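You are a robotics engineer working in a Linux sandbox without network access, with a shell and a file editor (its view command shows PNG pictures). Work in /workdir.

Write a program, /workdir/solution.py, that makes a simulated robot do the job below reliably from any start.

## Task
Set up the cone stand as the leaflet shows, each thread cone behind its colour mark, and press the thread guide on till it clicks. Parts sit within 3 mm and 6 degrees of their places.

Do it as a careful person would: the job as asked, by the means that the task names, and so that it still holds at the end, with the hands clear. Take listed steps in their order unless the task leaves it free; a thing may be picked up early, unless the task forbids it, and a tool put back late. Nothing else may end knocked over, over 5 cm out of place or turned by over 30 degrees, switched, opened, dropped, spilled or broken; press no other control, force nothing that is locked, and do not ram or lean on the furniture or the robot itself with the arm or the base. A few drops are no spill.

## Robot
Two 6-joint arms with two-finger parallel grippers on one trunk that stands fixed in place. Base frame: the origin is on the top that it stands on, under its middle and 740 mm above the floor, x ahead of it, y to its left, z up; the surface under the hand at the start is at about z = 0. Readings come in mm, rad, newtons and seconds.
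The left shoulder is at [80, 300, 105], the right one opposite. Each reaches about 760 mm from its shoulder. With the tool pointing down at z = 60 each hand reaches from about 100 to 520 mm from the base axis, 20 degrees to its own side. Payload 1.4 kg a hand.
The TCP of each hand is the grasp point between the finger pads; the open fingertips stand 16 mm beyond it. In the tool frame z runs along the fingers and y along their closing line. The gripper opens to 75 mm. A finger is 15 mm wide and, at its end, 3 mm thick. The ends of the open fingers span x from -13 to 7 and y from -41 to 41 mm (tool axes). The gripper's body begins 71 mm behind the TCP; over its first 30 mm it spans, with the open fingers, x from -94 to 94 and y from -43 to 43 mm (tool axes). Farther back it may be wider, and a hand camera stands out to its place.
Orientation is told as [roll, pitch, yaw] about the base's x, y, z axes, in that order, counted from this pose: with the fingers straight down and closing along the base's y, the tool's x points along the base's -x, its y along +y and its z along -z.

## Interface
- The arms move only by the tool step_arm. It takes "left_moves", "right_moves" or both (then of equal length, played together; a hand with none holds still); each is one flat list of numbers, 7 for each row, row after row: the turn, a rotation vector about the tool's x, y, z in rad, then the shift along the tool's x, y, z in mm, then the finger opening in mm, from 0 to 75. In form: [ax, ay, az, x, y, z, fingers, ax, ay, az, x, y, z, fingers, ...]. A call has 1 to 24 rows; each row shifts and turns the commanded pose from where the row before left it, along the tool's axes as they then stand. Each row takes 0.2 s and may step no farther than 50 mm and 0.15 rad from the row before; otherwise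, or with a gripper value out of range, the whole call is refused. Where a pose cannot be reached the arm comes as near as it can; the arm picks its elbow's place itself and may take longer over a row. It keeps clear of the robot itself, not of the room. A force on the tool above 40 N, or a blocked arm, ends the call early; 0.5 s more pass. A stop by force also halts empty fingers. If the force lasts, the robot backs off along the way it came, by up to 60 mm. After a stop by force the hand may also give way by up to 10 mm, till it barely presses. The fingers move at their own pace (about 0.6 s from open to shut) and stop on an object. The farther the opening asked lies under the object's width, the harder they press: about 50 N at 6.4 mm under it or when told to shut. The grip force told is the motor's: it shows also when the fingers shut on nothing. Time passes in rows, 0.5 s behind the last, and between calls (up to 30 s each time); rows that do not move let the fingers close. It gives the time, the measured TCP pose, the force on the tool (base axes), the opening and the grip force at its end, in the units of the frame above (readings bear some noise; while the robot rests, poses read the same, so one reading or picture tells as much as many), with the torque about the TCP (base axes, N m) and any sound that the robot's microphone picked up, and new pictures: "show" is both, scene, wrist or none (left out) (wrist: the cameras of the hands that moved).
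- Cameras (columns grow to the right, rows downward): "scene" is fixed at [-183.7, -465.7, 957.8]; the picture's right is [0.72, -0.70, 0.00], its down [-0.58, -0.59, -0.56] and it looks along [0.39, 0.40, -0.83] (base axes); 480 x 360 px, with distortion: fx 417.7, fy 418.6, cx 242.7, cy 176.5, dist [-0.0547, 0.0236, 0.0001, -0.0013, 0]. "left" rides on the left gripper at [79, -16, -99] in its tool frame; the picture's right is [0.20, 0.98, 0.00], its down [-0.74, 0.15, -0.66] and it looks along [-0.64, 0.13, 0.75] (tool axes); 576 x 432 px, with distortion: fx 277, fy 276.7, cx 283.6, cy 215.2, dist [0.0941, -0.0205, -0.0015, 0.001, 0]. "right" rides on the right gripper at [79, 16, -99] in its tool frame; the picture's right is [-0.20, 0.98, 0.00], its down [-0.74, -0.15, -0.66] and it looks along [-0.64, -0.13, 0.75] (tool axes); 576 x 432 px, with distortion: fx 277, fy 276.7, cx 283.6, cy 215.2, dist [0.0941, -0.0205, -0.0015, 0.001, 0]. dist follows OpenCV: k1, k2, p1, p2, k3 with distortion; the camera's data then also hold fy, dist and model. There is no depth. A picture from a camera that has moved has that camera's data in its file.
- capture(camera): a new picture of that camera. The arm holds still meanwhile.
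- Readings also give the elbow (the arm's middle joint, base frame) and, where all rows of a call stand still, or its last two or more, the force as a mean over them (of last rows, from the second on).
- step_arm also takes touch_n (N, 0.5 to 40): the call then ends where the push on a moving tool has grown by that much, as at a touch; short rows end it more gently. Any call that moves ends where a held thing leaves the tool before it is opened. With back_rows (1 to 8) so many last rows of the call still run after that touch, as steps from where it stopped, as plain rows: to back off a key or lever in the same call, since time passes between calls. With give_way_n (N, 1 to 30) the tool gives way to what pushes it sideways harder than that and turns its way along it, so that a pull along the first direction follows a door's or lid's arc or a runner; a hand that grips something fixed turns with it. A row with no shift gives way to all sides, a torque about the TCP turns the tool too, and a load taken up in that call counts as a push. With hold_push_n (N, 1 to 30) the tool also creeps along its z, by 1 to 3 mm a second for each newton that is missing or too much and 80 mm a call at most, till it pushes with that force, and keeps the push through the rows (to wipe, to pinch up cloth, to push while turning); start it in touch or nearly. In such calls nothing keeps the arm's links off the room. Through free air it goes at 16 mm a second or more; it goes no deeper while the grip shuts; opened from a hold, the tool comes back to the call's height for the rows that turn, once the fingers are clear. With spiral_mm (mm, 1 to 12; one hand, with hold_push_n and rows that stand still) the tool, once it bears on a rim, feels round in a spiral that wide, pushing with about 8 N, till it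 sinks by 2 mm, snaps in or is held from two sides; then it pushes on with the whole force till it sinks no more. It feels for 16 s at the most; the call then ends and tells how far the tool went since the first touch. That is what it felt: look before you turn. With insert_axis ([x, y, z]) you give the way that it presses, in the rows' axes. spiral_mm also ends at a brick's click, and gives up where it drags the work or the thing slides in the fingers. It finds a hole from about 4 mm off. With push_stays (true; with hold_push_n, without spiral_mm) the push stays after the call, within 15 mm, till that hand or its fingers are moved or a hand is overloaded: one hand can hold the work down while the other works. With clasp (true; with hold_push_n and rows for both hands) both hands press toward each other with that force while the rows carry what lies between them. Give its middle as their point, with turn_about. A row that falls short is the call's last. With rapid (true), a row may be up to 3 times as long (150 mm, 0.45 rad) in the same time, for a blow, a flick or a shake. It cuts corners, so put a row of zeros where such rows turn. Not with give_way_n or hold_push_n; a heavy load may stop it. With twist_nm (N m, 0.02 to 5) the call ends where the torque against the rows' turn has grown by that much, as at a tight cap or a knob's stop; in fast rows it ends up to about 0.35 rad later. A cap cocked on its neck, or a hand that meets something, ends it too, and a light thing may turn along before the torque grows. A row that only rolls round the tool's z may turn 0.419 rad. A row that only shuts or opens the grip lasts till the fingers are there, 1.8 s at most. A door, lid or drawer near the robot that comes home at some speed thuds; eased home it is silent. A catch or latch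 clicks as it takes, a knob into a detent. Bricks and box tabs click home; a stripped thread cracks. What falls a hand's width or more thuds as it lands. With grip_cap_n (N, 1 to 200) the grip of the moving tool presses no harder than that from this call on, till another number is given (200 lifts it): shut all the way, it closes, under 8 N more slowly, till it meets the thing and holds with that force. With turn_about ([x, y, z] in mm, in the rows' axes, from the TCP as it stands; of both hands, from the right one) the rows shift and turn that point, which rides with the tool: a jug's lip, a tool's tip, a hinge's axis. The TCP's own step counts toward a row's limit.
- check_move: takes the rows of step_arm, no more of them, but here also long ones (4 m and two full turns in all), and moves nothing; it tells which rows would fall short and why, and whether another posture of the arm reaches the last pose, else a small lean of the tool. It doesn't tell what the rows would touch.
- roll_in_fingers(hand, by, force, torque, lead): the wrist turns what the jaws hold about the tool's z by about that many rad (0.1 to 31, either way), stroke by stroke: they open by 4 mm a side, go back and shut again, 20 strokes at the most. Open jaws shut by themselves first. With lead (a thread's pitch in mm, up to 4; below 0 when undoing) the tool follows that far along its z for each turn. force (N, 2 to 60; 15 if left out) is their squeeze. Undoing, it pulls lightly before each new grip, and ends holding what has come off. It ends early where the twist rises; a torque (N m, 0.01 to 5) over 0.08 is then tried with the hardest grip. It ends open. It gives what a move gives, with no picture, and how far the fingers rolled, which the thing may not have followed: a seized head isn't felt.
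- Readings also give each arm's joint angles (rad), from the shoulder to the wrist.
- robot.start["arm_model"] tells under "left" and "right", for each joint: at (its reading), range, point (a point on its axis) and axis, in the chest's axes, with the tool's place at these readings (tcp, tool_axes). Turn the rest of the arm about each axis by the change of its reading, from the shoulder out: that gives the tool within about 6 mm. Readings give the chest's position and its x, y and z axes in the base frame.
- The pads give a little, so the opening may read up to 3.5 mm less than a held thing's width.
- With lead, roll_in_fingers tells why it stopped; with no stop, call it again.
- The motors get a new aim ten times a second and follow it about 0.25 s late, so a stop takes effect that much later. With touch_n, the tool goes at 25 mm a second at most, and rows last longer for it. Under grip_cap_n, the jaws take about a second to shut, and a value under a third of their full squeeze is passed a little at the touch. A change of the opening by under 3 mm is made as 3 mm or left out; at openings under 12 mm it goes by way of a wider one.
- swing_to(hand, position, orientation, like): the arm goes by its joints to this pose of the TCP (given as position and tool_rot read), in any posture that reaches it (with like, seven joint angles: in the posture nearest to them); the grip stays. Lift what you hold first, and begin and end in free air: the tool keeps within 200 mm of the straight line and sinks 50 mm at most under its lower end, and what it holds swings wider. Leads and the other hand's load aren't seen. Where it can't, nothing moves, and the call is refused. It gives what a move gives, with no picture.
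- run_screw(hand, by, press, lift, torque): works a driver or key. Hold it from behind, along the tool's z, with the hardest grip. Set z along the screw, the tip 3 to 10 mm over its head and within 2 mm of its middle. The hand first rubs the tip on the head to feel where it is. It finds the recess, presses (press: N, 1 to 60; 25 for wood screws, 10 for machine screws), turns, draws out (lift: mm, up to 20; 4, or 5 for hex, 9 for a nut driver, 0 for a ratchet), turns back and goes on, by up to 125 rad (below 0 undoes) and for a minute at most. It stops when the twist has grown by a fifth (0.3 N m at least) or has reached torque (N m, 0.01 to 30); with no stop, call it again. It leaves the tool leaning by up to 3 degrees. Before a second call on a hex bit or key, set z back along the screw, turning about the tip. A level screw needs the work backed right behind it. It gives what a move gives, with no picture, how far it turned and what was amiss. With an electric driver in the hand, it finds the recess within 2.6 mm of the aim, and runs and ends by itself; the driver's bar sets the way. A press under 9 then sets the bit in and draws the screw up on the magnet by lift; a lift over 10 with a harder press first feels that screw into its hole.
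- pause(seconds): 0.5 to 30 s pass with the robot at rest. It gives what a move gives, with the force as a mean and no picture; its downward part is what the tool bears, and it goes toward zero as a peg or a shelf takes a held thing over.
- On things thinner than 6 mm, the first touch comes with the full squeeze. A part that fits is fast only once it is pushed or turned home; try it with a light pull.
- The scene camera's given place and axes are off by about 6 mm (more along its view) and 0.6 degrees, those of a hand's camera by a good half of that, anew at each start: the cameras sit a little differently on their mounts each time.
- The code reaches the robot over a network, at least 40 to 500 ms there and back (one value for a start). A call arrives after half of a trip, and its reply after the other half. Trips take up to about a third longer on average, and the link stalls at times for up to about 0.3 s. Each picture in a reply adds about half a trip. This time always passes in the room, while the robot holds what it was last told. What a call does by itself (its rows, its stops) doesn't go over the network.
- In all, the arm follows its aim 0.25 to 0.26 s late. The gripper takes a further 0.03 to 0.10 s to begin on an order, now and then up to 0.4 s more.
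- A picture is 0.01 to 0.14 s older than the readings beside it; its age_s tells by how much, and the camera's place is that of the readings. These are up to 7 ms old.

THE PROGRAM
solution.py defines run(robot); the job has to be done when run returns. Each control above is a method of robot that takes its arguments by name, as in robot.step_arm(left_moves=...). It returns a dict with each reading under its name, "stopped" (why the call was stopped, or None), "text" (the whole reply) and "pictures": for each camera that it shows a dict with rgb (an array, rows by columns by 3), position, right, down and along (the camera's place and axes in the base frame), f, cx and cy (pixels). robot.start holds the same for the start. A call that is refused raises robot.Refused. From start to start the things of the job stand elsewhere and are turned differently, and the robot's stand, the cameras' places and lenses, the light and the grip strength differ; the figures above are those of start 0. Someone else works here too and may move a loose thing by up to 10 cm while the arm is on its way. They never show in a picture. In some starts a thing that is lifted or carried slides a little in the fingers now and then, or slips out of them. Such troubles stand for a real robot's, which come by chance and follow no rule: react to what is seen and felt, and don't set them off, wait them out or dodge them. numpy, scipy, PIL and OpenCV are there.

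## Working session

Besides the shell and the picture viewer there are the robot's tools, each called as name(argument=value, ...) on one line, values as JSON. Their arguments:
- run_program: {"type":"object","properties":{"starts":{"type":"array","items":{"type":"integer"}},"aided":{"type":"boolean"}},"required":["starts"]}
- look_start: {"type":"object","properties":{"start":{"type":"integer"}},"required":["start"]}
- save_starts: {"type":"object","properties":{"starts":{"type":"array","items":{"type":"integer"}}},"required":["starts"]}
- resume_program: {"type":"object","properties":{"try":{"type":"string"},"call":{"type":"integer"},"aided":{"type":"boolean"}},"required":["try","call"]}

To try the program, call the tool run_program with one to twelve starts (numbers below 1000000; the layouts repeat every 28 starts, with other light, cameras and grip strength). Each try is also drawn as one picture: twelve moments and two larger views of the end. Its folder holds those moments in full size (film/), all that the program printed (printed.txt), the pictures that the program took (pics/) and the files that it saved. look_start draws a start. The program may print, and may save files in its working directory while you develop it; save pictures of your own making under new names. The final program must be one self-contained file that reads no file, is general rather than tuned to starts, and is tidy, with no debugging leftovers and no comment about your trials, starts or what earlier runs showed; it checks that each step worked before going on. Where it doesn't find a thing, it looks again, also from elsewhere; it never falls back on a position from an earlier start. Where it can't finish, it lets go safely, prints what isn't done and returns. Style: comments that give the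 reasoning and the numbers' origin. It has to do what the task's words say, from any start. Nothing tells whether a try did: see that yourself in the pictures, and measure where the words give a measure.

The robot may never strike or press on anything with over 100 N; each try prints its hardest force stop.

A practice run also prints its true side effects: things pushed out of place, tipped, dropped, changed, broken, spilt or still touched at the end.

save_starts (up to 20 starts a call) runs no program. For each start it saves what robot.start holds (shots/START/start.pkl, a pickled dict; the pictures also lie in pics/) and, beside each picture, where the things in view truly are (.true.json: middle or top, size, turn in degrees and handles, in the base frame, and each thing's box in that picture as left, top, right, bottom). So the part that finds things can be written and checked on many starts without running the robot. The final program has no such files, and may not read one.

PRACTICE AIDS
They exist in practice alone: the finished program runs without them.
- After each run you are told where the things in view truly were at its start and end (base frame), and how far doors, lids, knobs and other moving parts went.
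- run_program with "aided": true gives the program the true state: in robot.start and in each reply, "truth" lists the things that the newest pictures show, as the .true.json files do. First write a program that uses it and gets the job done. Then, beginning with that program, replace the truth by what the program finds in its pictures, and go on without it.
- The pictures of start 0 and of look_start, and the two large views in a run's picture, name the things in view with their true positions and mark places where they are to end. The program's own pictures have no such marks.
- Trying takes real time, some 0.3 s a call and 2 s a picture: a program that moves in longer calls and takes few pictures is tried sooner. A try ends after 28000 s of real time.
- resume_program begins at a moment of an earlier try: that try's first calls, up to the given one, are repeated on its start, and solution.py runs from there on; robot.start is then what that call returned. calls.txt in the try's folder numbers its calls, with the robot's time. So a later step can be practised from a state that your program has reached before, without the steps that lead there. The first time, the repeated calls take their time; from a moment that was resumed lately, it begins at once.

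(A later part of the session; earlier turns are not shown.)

```bash
cd /workdir && cat src/e_plans.py
```

```text
# ---------------------------------------------------------------- planning

BACK_OFF = 55.0      # the open hand comes and goes along its fingers by this much
LIFT = 35.0          # takes any part off its peg or out of its socket (26 mm at most)
HOVER = 22.0         # a part waits this far over the tip of its seat to be measured
SUNK = 2.5           # flat supports count as this much lower, since fingertips must come close to them
ROOMY = 20.0         # the gap wanted on the way between places


class Scene:
    """The arms and all things known, with the questions of where a hand may go."""

    def __init__(self, arms):
        self.arms, self.things = arms, []
        self.stand = None         # the base, once it is found
        self.floor = 0.0          # the level up to which things may reach that are not known, or have been moved
        self.walls = []
        self.setbacks = []        # tool poses at which something went wrong; others are preferred
        self.random = np.random.default_rng(0)

    def of(self, kind):
        return [t for t in self.things if t.kind is kind]

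    def update(self):
        """Mounted parts go with the base, and held ones with their hand."""
        for thing in self.things:
            if thing.seat is not None:
                thing.place = self.stand.place @ thing.seat
        for arm in self.arms:
            if arm.load:
                arm.load.place = arm.tool @ inverse(arm.grip.tool)

    def loose(self):
        return [t for t in self.things if all(t is not arm.load for arm in self.arms)]

    def other(self, arm):
        return self.arms[arm is self.arms[0]]

    def fixtures(self, without=()):
        """The things, the arms' feet, and the pole of the scene camera between them."""
        solids = [lathe((50, 0), (50, 700), count=8) - 20 * X]
        solids += [lathe((55, 0), (55, 140), count=8) + arm.chain.foot for arm in self.arms]
        for thing in self.loose():
            if thing not in without:
                solids += [s - SUNK * UP * (k < thing.kind.flat) for k, s in enumerate(thing.solids())]
        return solids

    def obstacles(self, arm=None, without=(), also=()):
        """What a hand must keep clear of; given an arm, the other arm as it stands is among it."""
        solids = self.fixtures(without) + self.walls + [block(3000, 3000, -100, -SUNK), *also]
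        if arm:
            other = self.other(arm)
            solids += [b[0] for b in other.bodies(other.q[None])]
        return Obstacles(solids)

    def gaps(self, arm, q, obstacles):
        """For each posture, the gap to the obstacles and the height over what may stand unknown on the table."""
        bodies = arm.bodies(q)
        return np.stack([obstacles.gap(bodies), np.concatenate(bodies, 1)[..., 2].min(1) - self.floor], -1)

    def way(self, arm, goal):
        """Joint angles from where the arm is to `goal`, clear of everything; None if no such way is found.

        Tried are the straight way in joint space and ways bent at two points: first by raising the whole arm about
        its shoulder, then at random round the best so far.
        """
        start, obstacles = arm.q, self.obstacles(arm)
        length = norm((goal - start) * JOINT_REACH)
        t = np.linspace(0, 1, int(length / 22) + 10)
        t = 0.5 * t + 0.5 * t * t * (3 - 2 * t)         # gentler at both ends
        bends = np.array([np.interp(t, (0, 0.22, 0.78, 1), hat) for hat in ((0, 1, 0, 0), (0, 0, 1, 0))]).T
        ends, ramp = self.gaps(arm, np.array([start, goal]), obstacles), 0.3 * length * t[:, None]
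        wanted = np.minimum(ROOMY, np.minimum(ends[0] + ramp, ends[1] + ramp[::-1])).ravel()
        rooms = np.minimum(0.02, arm.room(np.array([start, goal])).min() - 1e-6)
        raises = np.zeros((16, 2, 6))
        raises[..., 1] = -grid((0.0, 0.1, 0.22, 0.4), (0.0, 0.1, 0.22, 0.4))
        best, best_cost, best_short = None, np.inf, np.inf
        for attempt in range(9):
            if attempt < 2:
                trials = raises[1:] if attempt else raises[:1]
            else:
                trials = best + self.random.normal(size=(24, 2, 6)) * (0.15, 0.15, 0.2, 0.2, 0.15, 0.15) * (0.6 + attempt % 2)
            paths = start + np.outer(t, goal - start) + bends @ trials
            short = np.maximum(0, wanted - self.gaps(arm, paths.reshape(-1, 6), obstacles).reshape(len(paths), -1))
            cost = (short ** 2).sum(1) + 0.2 * norm(np.diff(paths, axis=1) * JOINT_REACH).sum(1)
            cost = cost + 1e6 * (arm.room(paths).min(1) < rooms)
            if cost.min() < best_cost:
                k = cost.argmin()
                best, best_cost, path = trials[k], cost[k], paths[k]
                best_short = (short[k] / np.maximum(wanted, 6)).max() if best_cost < 1e6 else np.inf
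            if best_short < (0.15 if attempt < 3 else 0.4):
                break
        return path[1:] if best_short < 0.6 else None

    def viewpoints(self, arm, point, distance, seen=(), through=(), also=(), across=None, steep=0.65):
        """Joint angles from which the arm's camera has a free view of a point, best first.

        The point is put into the near half of the picture, which the fingers leave free. The things in `through`
        don't count as blocking the view, and the solids in `also` are kept clear of. Preferred are postures unlike
        those in `seen`, lines of sight 60 degrees off the direction `across`, and those whose sine is at least `steep`.
        """
        heading = np.arctan2(*(point - arm.chain.foot)[1::-1])
        ways = grid(np.arange(-105, 106, 15), np.arange(-20, 51, 10), (-20, 0, 20), (0.8, 1.0, 1.3, 1.7), (5, 18))
        tools = aimed(heading + ways[:, 0] * DEG, ways[:, 1] * DEG) @ about(X, ways[:, 2] * DEG)
        sight = (turn(np.outer(ways[:, 4] * DEG, X)) @ UP) * distance * ways[:, 3:4]
        tools = shifted(tools, point - where(tools @ arm.mount @ pose(sight)))
        eyes, q = where(tools @ arm.mount), arm.angles_for(tools)
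        cost = arm.strain(tools) + 3 * np.log(ways[:, 3]) ** 2 + 0.3 * (ways[:, 4] < 10) + 0.1 * norm(q - arm.q)
        cost += 4 * np.maximum(0, steep - unit(eyes - point)[:, 2])
        for earlier in seen:
            cost += 2.5 * np.exp(-(norm(q - earlier) / 0.6) ** 2)
        if across is not None:
            cost += 4 * (np.abs(unit((eyes - point) * (1, 1, 0)) @ across) - 0.5) ** 2
        order = np.argsort(cost)[:np.isfinite(cost).sum()]
        other, obstacles = self.other(arm), self.obstacles(arm, also=also)
        screens = Obstacles(self.fixtures(through) + [b[0] for b in other.bodies(other.q[None], loaded=False)])
        for batch in np.array_split(order, max(1, len(order) // 100)):
            if len(batch):
                line = np.stack([eyes[batch], point + 35 * unit(eyes[batch] - point)], 1)
                free = (self.gaps(arm, q[batch], obstacles).min(1) > ROOMY) & (screens.gap([line]) > 0)
                yield from q[batch[free]]

    def spare_places(self, thing, stances):
        """Poses on the bare table, within reach of both hands or where the part is, with room for it all round."""
        spots = np.vstack([grid(np.arange(110, 450, 30), np.arange(-330, 331, 30), (0,)), where(thing.place) * (1, 1, 0)])
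        places = shifted(stances[None], spots[:, None]).reshape(-1, 4, 4)
        fixtures, solids = Obstacles(self.fixtures([thing])), [apply(places, s) for s in thing.kind.solids]
        gaps = np.minimum(fixtures.gap(solids[:1]), 2 * fixtures.gap(solids))       # a rod may reach over a tray
        return places[gaps > 14], (FAR - gaps[gaps > 14]) / FAR

    def misgivings(self, tools):
        """A cost for tool poses that are like those of earlier setbacks."""
        steps = [step_between(tool, tools) * (4, 4, 4, 0.02, 0.02, 0.02) for tool in self.setbacks]
        return sum(2 * np.exp(-norm(step) ** 2) for step in steps)

    def route(self, thing, seat=None):
        """The next leg of the best way for a part to the pose `seat`, or else to the table; None if there is none."""
        kind = thing.kind
        yaws = about(UP, circle(12))
        standing = [] if kind is MAST else HERE[None] if kind.round else yaws[:6]      # the mast would topple
        toppled = [y @ s for s in kind.stances[1:2] for y in yaws]
        for stances in ([], standing, [*standing, *toppled]):
            spare, crowding = self.spare_places(thing, np.reshape(stances, (-1, 4, 4)))
            holds = Holds(self, thing, np.concatenate([[thing.place, thing.place if seat is None else seat], spare]))
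            goals = np.r_[False, seat is not None, [seat is None] * len(spare)].astype(bool)
            leg = holds.first_leg(np.r_[0, 0, RELAY_COST + crowding], goals)
            if leg and (len(stances) or leg.cost < RELAY_COST):
                break
        return leg

    def pressing(self, point):
        """The best arm and tool pose for pressing down on a point with shut fingers, or None."""
        ways = grid(circle(24), np.arange(0, 71, 10) * DEG)
        tools = pose(point) @ aimed(ways[:, 0], ways[:, 1]) @ pose(-FINGERTIP)
        raised, obstacles, options = shifted(tools, BACK_OFF * UP), self.obstacles(without=self.of(GUIDE) + self.of(MAST)), []
        for arm in self.arms:
            q = arm.angles_for(tools)
            cost = arm.strain(tools, 0.07) + arm.strain(raised) + ways[:, 1] ** 2 + self.misgivings(tools)
            fine = (arm.room(q + HARDEST_PUSH * arm.yielding(q)) > 0) & (obstacles.gap(arm.bodies(q, 0)) > 15)
            options += [(c, arm, tool) for c, tool in zip(cost[fine], tools[fine]) if np.isfinite(c)]
        return min(options, key=lambda option: option[0])[1:] if options else None


Leg = namedtuple("Leg", "cost arm grip take give last")      # `take` and `give` are the tool's poses at its two ends
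JOINT_REACH = np.array([400, 450, 350, 240, 170, 90])    # about how far the hand moves for a radian of each joint
RELAY_COST = 3.0                                         # as much as a grip with a very flat view


class Holds:
    """The costs of holding a part, by [place, arm, grip, turn]. Gaps are costly to check and added only on demand.

    Place 0 is where the part is, place 1 its seat, the others are on the table.
    """

    def __init__(self, scene, thing, places):
        kind, holders = thing.kind, [arm for arm in scene.arms if arm.load is thing]
        self.scene, self.kind, self.places = scene, kind, places
        self.grips = grips = [arm.grip for arm in holders] + kind.grips
        self.obstacles, self.checked = scene.obstacles(without=[thing]), set()
        self.tools = places[:, None, None] @ kind.turns @ np.array([g.tool for g in grips])[:, None]
        self.rises = np.where(np.arange(len(places)) == 1, kind.depth + HOVER, LIFT)
        self.cost = np.full((len(places), 2) + self.tools.shape[1:3], np.inf)
        # A grip never comes out quite as planned, so plans keep a reserve that the grip in hand may use up.
        self.planned = np.arange(len(grips)) >= len(holders)
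        for a, arm in enumerate(scene.arms):
            margins = np.zeros(self.tools.shape[:3]) + np.where(self.planned, 0.07, 0.015)[:, None]
            cost = arm.strain(self.tools, margins)
            near = np.isfinite(cost)
            for stop in self.stops(self.tools[near], self.rises[np.nonzero(near)[0]]):
                cost[near] += 0.5 * arm.strain(stop, margins[near])
            cost[near] += scene.misgivings(self.tools[near])
            self.cost[:, a] = cost + 0.3 * np.array([g.cost for g in grips])[:, None]
        self.cost[1:2] += np.array([g.cost for g in grips])[:, None]
        for arm in holders:       # a part in the hand can start out only as it is held
            self.cost[0] = np.inf
            self.cost[0, scene.arms.index(arm), 0] = 0
            self.checked |= {(0, 0), (0, 1)}

    @staticmethod
    def stops(tools, rises):
        return tools @ pose(-BACK_OFF * UP), shifted(tools, np.multiply.outer(rises, UP))

    def check(self, p, a):
        """Adds the cost of narrow gaps at one place, for one arm; tells whether that was still to do."""
        if (p, a) in self.checked:
            return False
        self.checked.add((p, a))
        arm, cost = self.scene.arms[a], self.cost[p, a]
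        for g, grip in enumerate(self.grips):
            near = np.isfinite(cost[g])
            if near.any():
                tools = shifted(self.tools[p, g, near], (0 if self.planned[g] else 6) * UP)
                backed, raised = self.stops(tools, self.rises[p])
                swept = arm.angles_for(np.concatenate([tools, tools @ pose(-BACK_OFF / 2 * UP), backed, raised]))
                bodies = arm.bodies(swept, grip.width + self.kind.play, loaded=False)
                gap = self.obstacles.gap(bodies).reshape(4, -1).min(0)
                cost[g, near] += np.where(gap > (1 if self.planned[g] else -2), 2 * np.maximum(0, 1 - gap / 12) ** 2, np.inf)
        return True

    def first_leg(self, tolls, goals):
        """The first leg of the cheapest chain of up to four from place 0 to one of the goals, or None."""
        while True:
            cost = self.cost.min(3).reshape(len(self.places), -1)
            rest = np.where(goals, 0, np.inf)       # the cost from each place on
            links = []
            for _ in range(4):
                arrive = cost + (rest + tolls)[:, None]
                arrive[0] = np.inf
                through = cost + arrive.min(0)
                links.append((through.argmin(1), arrive.argmin(0)))
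                rest = np.where(goals, 0, through.min(1))
            if not np.isfinite(rest[0]):
                return None
            legs, p = [], 0
            for ways, ends in links[::-1]:
                if not goals[p]:
                    legs.append((p, *divmod(ways[p], len(self.grips)), ends[ways[p]]))
                    p = legs[-1][3]
            if not any([self.check(place, a) for p, a, _, end in legs for place in (p, end)]):
                _, a, g, end = legs[0]
                take, give = (self.tools[p, g, self.cost[p, a, g].argmin()] for p in (0, end))
                return Leg(rest[0], self.scene.arms[a], self.grips[g], take, give, end == 1)
```

```bash
cd /workdir && cat src/f_seeing.py
```

```text
# ---------------------------------------------------------------- seeing

def fingers_kind(opening):
    """The fingers' outlines; farther back than these, the real fingers are rounded."""
    solids = finger_solids(opening)
    keeps = (lambda p, eye: p[:, 2] > -10.4,
             lambda p, eye: (p[:, 2] < -11.8) & (p[:, 2] > np.where(p[:, 0] < -5, -24, -38)))
    return Kind("fingers", "dark", solids, [Outline(s, DARK, keep=keeps[k % 2]) for k, s in enumerate(solids)])


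def levelled(place):
    return about(UP, yaw_of(place), where(place))


class Calibration:
    """Finds the arms' errors from sightings of things that stand on the table, all seen from several postures."""

    def __init__(self, arms):
        self.arms, self.sightings, self.cuts, self.cost = arms, [], set(), 0.0

    def add(self, view, landmark, seen):
        """A landmark that someone has moved shows as a jump in the misfit; its sightings are then cut in two."""
        weight = np.linalg.cholesky(np.linalg.inv(seen.doubt + spread((0.12, 0.12, 1e4 if seen.kind.round else 0.12), 0.6))).T
        self.sightings.append((view.arm, view.reading, landmark, inverse(view.camera) @ seen.place, weight))
        best = self.solve(self.cuts)
        if best[0] > self.cost + 30:
            options = [self.solve(self.cuts | {k}) for k, s in enumerate(self.sightings) if s[2] is landmark]
            best = min([(best[0] - 15, *best[1:])] + options[1:], key=lambda option: option[0])
        self.cost, self.cuts, errors, places = best
        for arm, values in zip(self.arms, errors):
            arm.errors = values
        for (_, _, thing, _, _), place in zip(self.sightings, places):
            thing.place = place

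    def solve(self, cuts):
        arms, readings, landmarks, seen, weights = zip(*self.sightings)
        readings, seen, weights = np.array(readings), np.array(seen), np.array(weights)
        keys = [(id(mark), sum(c <= k and landmarks[c] is mark for c in cuts)) for k, mark in enumerate(landmarks)]
        firsts = [keys.index(key) for key in dict.fromkeys(keys)]
        index = np.array([firsts.index(keys.index(key)) for key in keys])
        mine = [np.array([a is arm for a in arms]) for arm in self.arms]
        # A tray or the base lies flat on the table; a cone stands on its tray or, less likely, beside it.
        sizes = np.array([(1e-4, 1e-4, 1, 100, 100, 0.2) if landmarks[k].kind.flat else (0.01, 0.01, 1, 100, 100, 2)
                          for k in firsts])

        def believed(errors):
            cameras = np.empty_like(seen)
            for arm, rows, values in zip(self.arms, mine, errors):
                if rows.any():
                    cameras[rows] = arm.true_camera(readings[rows], values)
            return cameras @ seen

        guesses = levelled(believed([arm.errors for arm in self.arms])[firsts])
        guesses[:, 2, 3] = [0 if landmarks[k].kind.flat else BOARD_TOP for k in firsts]
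        split = 2 * len(ERROR_SIZES)

        def unpack(x):
            return x[:split].reshape(2, -1) * ERROR_SIZES, nudged(guesses, x[split:].reshape(-1, 6) * sizes)[index]

        def misfit(x):
            errors, places = unpack(x)
            return np.r_[(weights @ step_between(believed(errors), places)[..., None]).ravel(), x]

        start = np.r_[np.ravel([arm.errors / ERROR_SIZES for arm in self.arms]), np.zeros(sizes.size)]
        result = least_squares(misfit, start, loss="soft_l1", f_scale=3, x_scale="jac", ftol=1e-3, max_nfev=20)
        return (result.cost, cuts, *unpack(result.x))


UNKNOWN_HEIGHT = 120.0      # the cones' tops; only the mast and the leaflet are taller
TABLE = ((60, 640), (-780, 480))      # x and y of what the hands can reach on it


class Eyes:
    """Takes pictures and keeps the scene's things in line with them."""

    def __init__(self, robot, scene):
        self.robot, self.scene = robot, scene
        self.postures = {arm: [] for arm in scene.arms}      # from where each arm has looked round lately

    def measure_mount(self, arm, picture):
        """The camera sits some 3 mm off its given place; the fingers in its picture show where."""
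        fingers, = fit([View(picture, arm.given_mount)], [Thing(fingers_kind(arm.width), HERE, spread(0.3, 3.6))],
                       reaches=(14, 10, 7, 5, 3, 2))
        if fingers.support > arm.mount_support:
            arm.mount, arm.mount_support = inverse(fingers.place) @ arm.given_mount, fingers.support

    def picture(self, arm):
        picture = self.robot.capture(camera=arm.side)["pictures"][arm.side]
        arm.reading = camera_of(picture) @ inverse(arm.given_mount)
        if arm.mount_support < 0.85 and arm.width > 70:
            self.measure_mount(arm, picture)
        self.scene.update()
        view, other = View(picture, arm.camera), self.scene.other(arm)
        view.arm, view.reading = arm, arm.reading
        view.blot(view.free, [b[0] for b in arm.bodies(arm.q[None], loaded=False)[:5]], 4)
        view.blot(view.free, [b[0] for b in other.bodies(other.q[None], loaded=False)], 3)
        return view

    def travel(self, arm, goal):
        """Moves an arm to these joint angles if there is a clear way."""
        path = self.scene.way(arm, goal)
        if path is not None:
            arm.follow(path)
        return path is not None

    def go_to_see(self, arm, point, distance, **wishes):
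        """Brings an arm's camera before a point; tells whether that could be done."""
        return any(self.travel(arm, goal) for goal in islice(self.scene.viewpoints(arm, point, distance, **wishes), 3))

    def look_round(self, arm, point, count):
        """Up to `count` views of the things round a point, each from a new posture."""
        self.park(self.scene.other(arm))
        near = [t for t in self.scene.things if norm((where(t.place) - point)[:2]) < 100]
        for _ in range(count):
            if self.go_to_see(arm, point, 260, seen=self.postures[arm], through=near):
                self.postures[arm] = self.postures[arm][-7:] + [arm.q]
                view = self.picture(arm)
                view.blot(view.free, [s for a in self.scene.arms if a.load for s in a.load.solids()], 6)
                yield view

    def park(self, arm):
        """Folds an arm up at its own side, high over the trays."""
        tool = about(UP, arm.sign * 50 * DEG, arm.chain.foot) @ shifted(aimed(0, 32 * DEG), (190, 0, 225))
        if norm(arm.angles_for(tool) - arm.q) > 0.1:
            self.travel(arm, arm.angles_for(tool))

    @staticmethod
    def candidates(views, kind, stances, known=(), area=TABLE):
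        """Rough poses of a kind, best first; what the `known` things of the same look cover does not count."""
        greys = {"dark": ("dark",), "metal": ("dark", "pale", "metal"), "pale": ("pale",)}.get(kind.look, (kind.look,))
        alike = [s for t in known if t.kind.look in greys for s in t.solids()]
        images = [view.blot(view.likeness(kind.look), alike, 2) for view in views]
        spots = grid(*(np.arange(*ends, kind.pitch) for ends in area), (0,))
        if len(kind.cores) == 1 and not kind.flat:     # most spots are ruled out by the look of the middle alone
            centres = spots + apply(stances, kind.middle).mean(0)
            votes = np.array([view.lookup(image, view.local(centres)) / norm(view.local(centres)) ** 2
                              for view, image in zip(views, images)])
            spots = spots[votes.sum(0) > 0.1 * np.abs(votes).sum(0)]
        return sweep(views, images, kind, stances, spots, (10 if kind is GUIDE else 50) * DEG)    # its hub tells no heading

    def sight(self, view, kind, last=None):
        """A landmark in a single view whose camera may be degrees and centimetres off."""
        if last is None:
            stances = kind.headed(HERE)
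            middle, reach = where(view.camera) + 240 * unit(view.camera[:3, 2] * (1, 1, 0)), 230
        else:          # 100 mm for someone's doing, and some more for the arm's error
            stances = about(UP, yaw_of(last) + np.arange(-30, 31, 5) * DEG)[:1 if kind.round else None]
            middle, reach = where(last), 130
        guesses = self.candidates([view], kind, shifted(stances, BOARD_TOP * kind.round * UP),
                                  area=middle[:2, None] + (-reach, reach))
        found = [fit([view], [Thing(kind, guess, spread(4, 20))], reaches=(16, 11, 7, 5, 3, 2, 2))[0]
                 for guess in islice(guesses, 4)]
        best = max(found, key=lambda t: t.count * t.support, default=None)
        return best if best and best.support > 0.66 and best.count > (30 if kind.round else 70) else None

    def survey(self):
        """Finds the base, the pad tray and the cones, and calibrates both arms on them; returns the views."""
        scene, (left, right) = self.scene, self.scene.arms
        scene.floor, scene.things = UNKNOWN_HEIGHT, []
        calibration, landmarks, views = Calibration(scene.arms), {}, []
        plain, cones = base(), list(CONES.values())

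        def study(view, kinds):
            views.append(view)
            for kind in kinds:
                view.camera = view.arm.camera
                found = self.sight(view, kind, landmarks[kind].place if kind in landmarks else None)
                if found:
                    if kind not in landmarks:
                        landmarks[kind] = Thing(kind, found.place)
                        scene.things.append(landmarks[kind])
                    calibration.add(view, landmarks[kind], found)

        def middle(kinds):
            return np.mean([apply(landmarks[k].place, k.middle) for k in kinds if k in landmarks], 0)

        for arm, kinds, heading in ((left, [FULL_TRAY], -15), (right, cones, -30), (right, [plain], 40)):
            for aside, radius in ((0, 130), (-28, 130), (28, 130), (0, 210), (-45, 190), (45, 190)):
                if not all(kind in landmarks for kind in kinds):
                    if self.travel(arm, arm.angles_for(arm.drawn_in((heading + aside) * DEG, radius))):
                        study(self.picture(arm), kinds)
            if not any(kind in landmarks for kind in kinds):
                raise Trouble(f"the {kinds[0].name} is not to be seen")
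        # The table stands in a corner, whose right wall is 235 mm or more past the middle of the cones. Till the
        # leaflet is found, a wider one is taken to stand close behind the base.
        scene.walls = [block(3000, 200, 0, 1000) + (middle(cones)[1] - 210 - 100) * Y,
                       LEAFLET.solids[0] * (1, 1.5, 1) + middle([plain]) + 140 * X]
        for arm, kinds, count in ((right, [plain], 4), (right, cones, 3), (right, [FULL_TRAY], 1), (left, [plain], 4),
                                  (left, [FULL_TRAY], 4)):
            for view in self.look_round(arm, middle(kinds), count):
                study(view, kinds)
        for view in views:
            view.camera = view.arm.true_camera(view.reading, view.arm.errors)
        scene.stand, tray = landmarks[plain], landmarks[FULL_TRAY]
        tray.kind = TRAY
        scene.things += [Thing(PAD, tray.place @ pose(p)) for p in PAD_PLACES] + [Thing(MAST, tray.place @ pose(MAST_PLACE))]
        return views

    def read_marks(self, views):
        """The colours of the base's marks, in the order of the spindles."""
        spots = apply(self.scene.stand.place, np.array([m.mean(0) for m in marks()]))
        likes = {colour: sum(v.lookup(v.likeness(colour), v.local(spots)) for v in views) for colour in CONES}
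        return max(permutations(CONES), key=lambda order: sum(likes[colour][k] for k, colour in enumerate(order)))

    @staticmethod
    def refine(views, kind, guess, others):
        """Fits one thing in the views that show it best."""
        doubt = spread(10, 6) if isinstance(kind, Part) else spread((0.2, 0.2, 4), (8, 8, 0.7))
        if kind is MAST and lean_of(guess) < 10 * DEG:      # it mirrors the wood, but it stands only in a socket
            doubt = spread(0.7, 2)
        chosen = [views[k] for k in clearest(views, apply(guess, np.vstack(kind.cores)), 3)] or views[-1:]
        found = [fit(chosen, [Thing(kind, guess @ twist, doubt)], others, reaches=(10, 10, 7, 4, 3, 2))[0]
                 for twist in (HERE, *kind.lookalikes)]
        return max(found, key=lambda thing: thing.support + 0.1 * (thing is found[0]))

    def detect(self, views, kind, number, known, area=TABLE, stances=None):
        """Up to `number` things of a kind that the views show, besides the `known` things."""
        found = []

        def offer(thing, enough):
            """False fits have up to half of their outline met, true ones mostly over three quarters."""
            middle = apply(thing.place, kind.middle)
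            apart = all(norm(middle - apply(t.place, t.kind.middle)) > 22 for t in known + found if t.kind.look == kind.look)
            if len(found) < number and apart and thing.support > enough and thing.count > 35:
                found.append(thing)

        for group in stances or [shifted(kind.headed(s), z * UP) for s in kind.stances for z in kind.levels]:
            tried = []
            for guess in islice(self.candidates(views, kind, group, known + found, area), 30 if kind is GUIDE else 6 + 2 * number):
                tried.append(self.refine(views, kind, guess, known + found))
                offer(tried[-1], 0.8)
                if len(found) == number:
                    return found
            for thing in sorted(tried, key=lambda t: -t.support)[:2 * number]:
                offer(self.refine(views, kind, thing.place, known + found), 0.6)
            if len(found) == number:
                break
        return found

    def fills(self, views, thing):
        """Whether a thing's look fills its outline; that tells more than edges do where dark stands on dark."""
        others = [s for t in self.scene.loose() if t not in (thing, self.scene.stand) for s in t.solids()]
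        hits = []
        for view in views:
            inside = cv2.erode(1 - view.blot(np.ones_like(view.free), thing.solids()[:1], 1), np.ones((7, 7), np.uint8))
            hits += list(view.likeness(thing.kind.look)[view.blot(inside & view.free, others, 1) > 0] > -0.5)
        return len(hits) < 60 or np.mean(hits) > 0.75

    def confirm(self, views, thing):
        """Whether a thing is still there, which holds unless near views show otherwise. Its pose is kept up."""
        kind = thing.kind
        views = [v for v in views if norm(apply(thing.place, kind.middle) - where(v.camera)) < 380 + kind.radius]
        if not views or (thing.seat is not None and kind is HOLDER):
            return self.fills(views, thing)
        found = self.refine(views, kind, thing.place, [t for t in self.scene.loose() if t is not thing])
        if found.shown > 30 and not found.convincing:
            return False
        if found.shown > 30 and thing.seat is None:
            thing.place = found.place
        self.scene.update()
        return thing.seat is None or found.shown <= 30 or norm(where(found.place) - where(thing.place)) < 9

    def take_stock(self, views, doubted):
        """Brings the scene in line with these views. Returns the missing kinds of part, and the base if it is missing.

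        Mounted parts can't get away, so only those in `doubted` are checked.
        """
        scene, missing = self.scene, []

        def seek(kind, near, stances=None, without=None):
            known = [t for t in scene.loose() if t is not without and not (without is scene.stand and t.seat is not None)]
            return self.detect(views, kind, 1, known, np.asarray(near)[:2, None] + (-130, 130), stances)

        for thing in [t for t in scene.loose() if not isinstance(t.kind, Part)]:     # faint things stay as known if not found
            if not self.confirm(views, thing):
                headings = about(UP, yaw_of(thing.place) + np.arange(-45, 46, 5) * DEG)
                found = seek(thing.kind, where(thing.place), [headings], thing)
                thing.place = found[0].place if found else thing.place
                missing += [thing.kind] * (thing is scene.stand and not found)
                scene.update()
        for thing in [t for t in scene.loose() if isinstance(t.kind, Part) and (t.seat is None or t in doubted)]:
            if not self.confirm(views, thing):
                scene.things.remove(thing)
        if not scene.of(MAST):
            scene.things.append(Thing(MAST, scene.of(TRAY)[0].place @ pose(MAST_PLACE)))
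            if not self.refine(views, MAST, scene.things[-1].place, scene.loose()[:-1]).convincing:
                scene.things.pop()
        for kind in (PAD, HOLDER, *CONES.values(), GUIDE, MAST):
            number = (len(SPINDLES) if kind in (PAD, HOLDER) else 1) - len(scene.of(kind))
            stances = [shifted(MAST.headed(MAST.stances[1]), 4 * UP)] if kind is MAST else None
            found = self.detect(views, kind, number, scene.loose(), stances=stances) if number else []
            scene.things += found
            missing += [kind] * (len(found) < number)
        for kind, parts in ((CONE_TRAY, list(CONES.values())), (REST, [GUIDE])):
            places = [where(t.place) for t in scene.things if t.kind in parts]
            if places and not scene.of(kind):
                scene.things += seek(kind, np.mean(places, 0))
        if not scene.of(LEAFLET):
            scene.things += seek(LEAFLET, where(scene.stand.place) + 230 * X, [about(UP, np.arange(-40, 41, 5) * DEG)])
        if scene.of(LEAFLET):
            del scene.walls[1:]
        return missing

    def search(self, spots, views=(), doubted=()):
        """Looks round these spots and takes stock; while something is missing, it looks farther afield."""
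        scene, views, missing = self.scene, list(views), list(CONES.values())
        for stage in range(4):
            scene.floor = UNKNOWN_HEIGHT if set(missing) & set(CONES.values()) else 55.0     # a holder on a tray
            for arm in scene.arms:
                for spot in spots:
                    views += self.look_round(arm, spot, int(arm.sign * spot[1] > -180) + int(arm.sign * spot[1] > -40))
            before = scene.loose()
            missing = self.take_stock(views, doubted) if views else missing
            if not missing:
                break
            if stage == 0:      # where they were, or where their like are kept
                homes = [TRAY if kind in (PAD, HOLDER, MAST) else REST if kind is GUIDE else CONE_TRAY for kind in missing]
                spots = [*spots[-1:], *(where(t.place) for t in before if t not in scene.things or t.kind in homes)][:4]
            else:
                spots = grid([(400,), (180,), ()][stage - 1], np.arange(-520, 400, 180), (20,))
        scene.floor = 55.0 if missing else 30.0
        if scene.stand.kind in missing:
            raise Trouble("the base is not to be seen")

    def measure(self, views, things):
        """Refits things that should be about where they are believed to be, and notes their poses."""
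        scene = self.scene
        scene.update()
        guesses = [Thing(t.kind if t in scene.loose() else t.kind.held, t.place,
                         spread(0.7 if t is scene.stand or t.seat is not None else 1.5 if t.kind is MAST else 4, 3))
                   for t in things]
        found = fit(views, guesses, [t for t in scene.things if t not in things], reaches=(16, 12, 8, 5, 3, 2, 2))
        for result in found:
            if not result.convincing:
                raise Trouble(f"the {result.kind.name} is not where it was")
        for thing, result in zip(things, found):
            thing.place = result.place
            if thing.seat is not None:
                thing.seat = inverse(scene.stand.place) @ thing.place
            for arm in scene.arms:
                if arm.load is thing:
                    arm.grip = Grip(0 * UP, inverse(thing.place) @ arm.tool, 0 * UP, arm.grip.width)
        scene.update()
```

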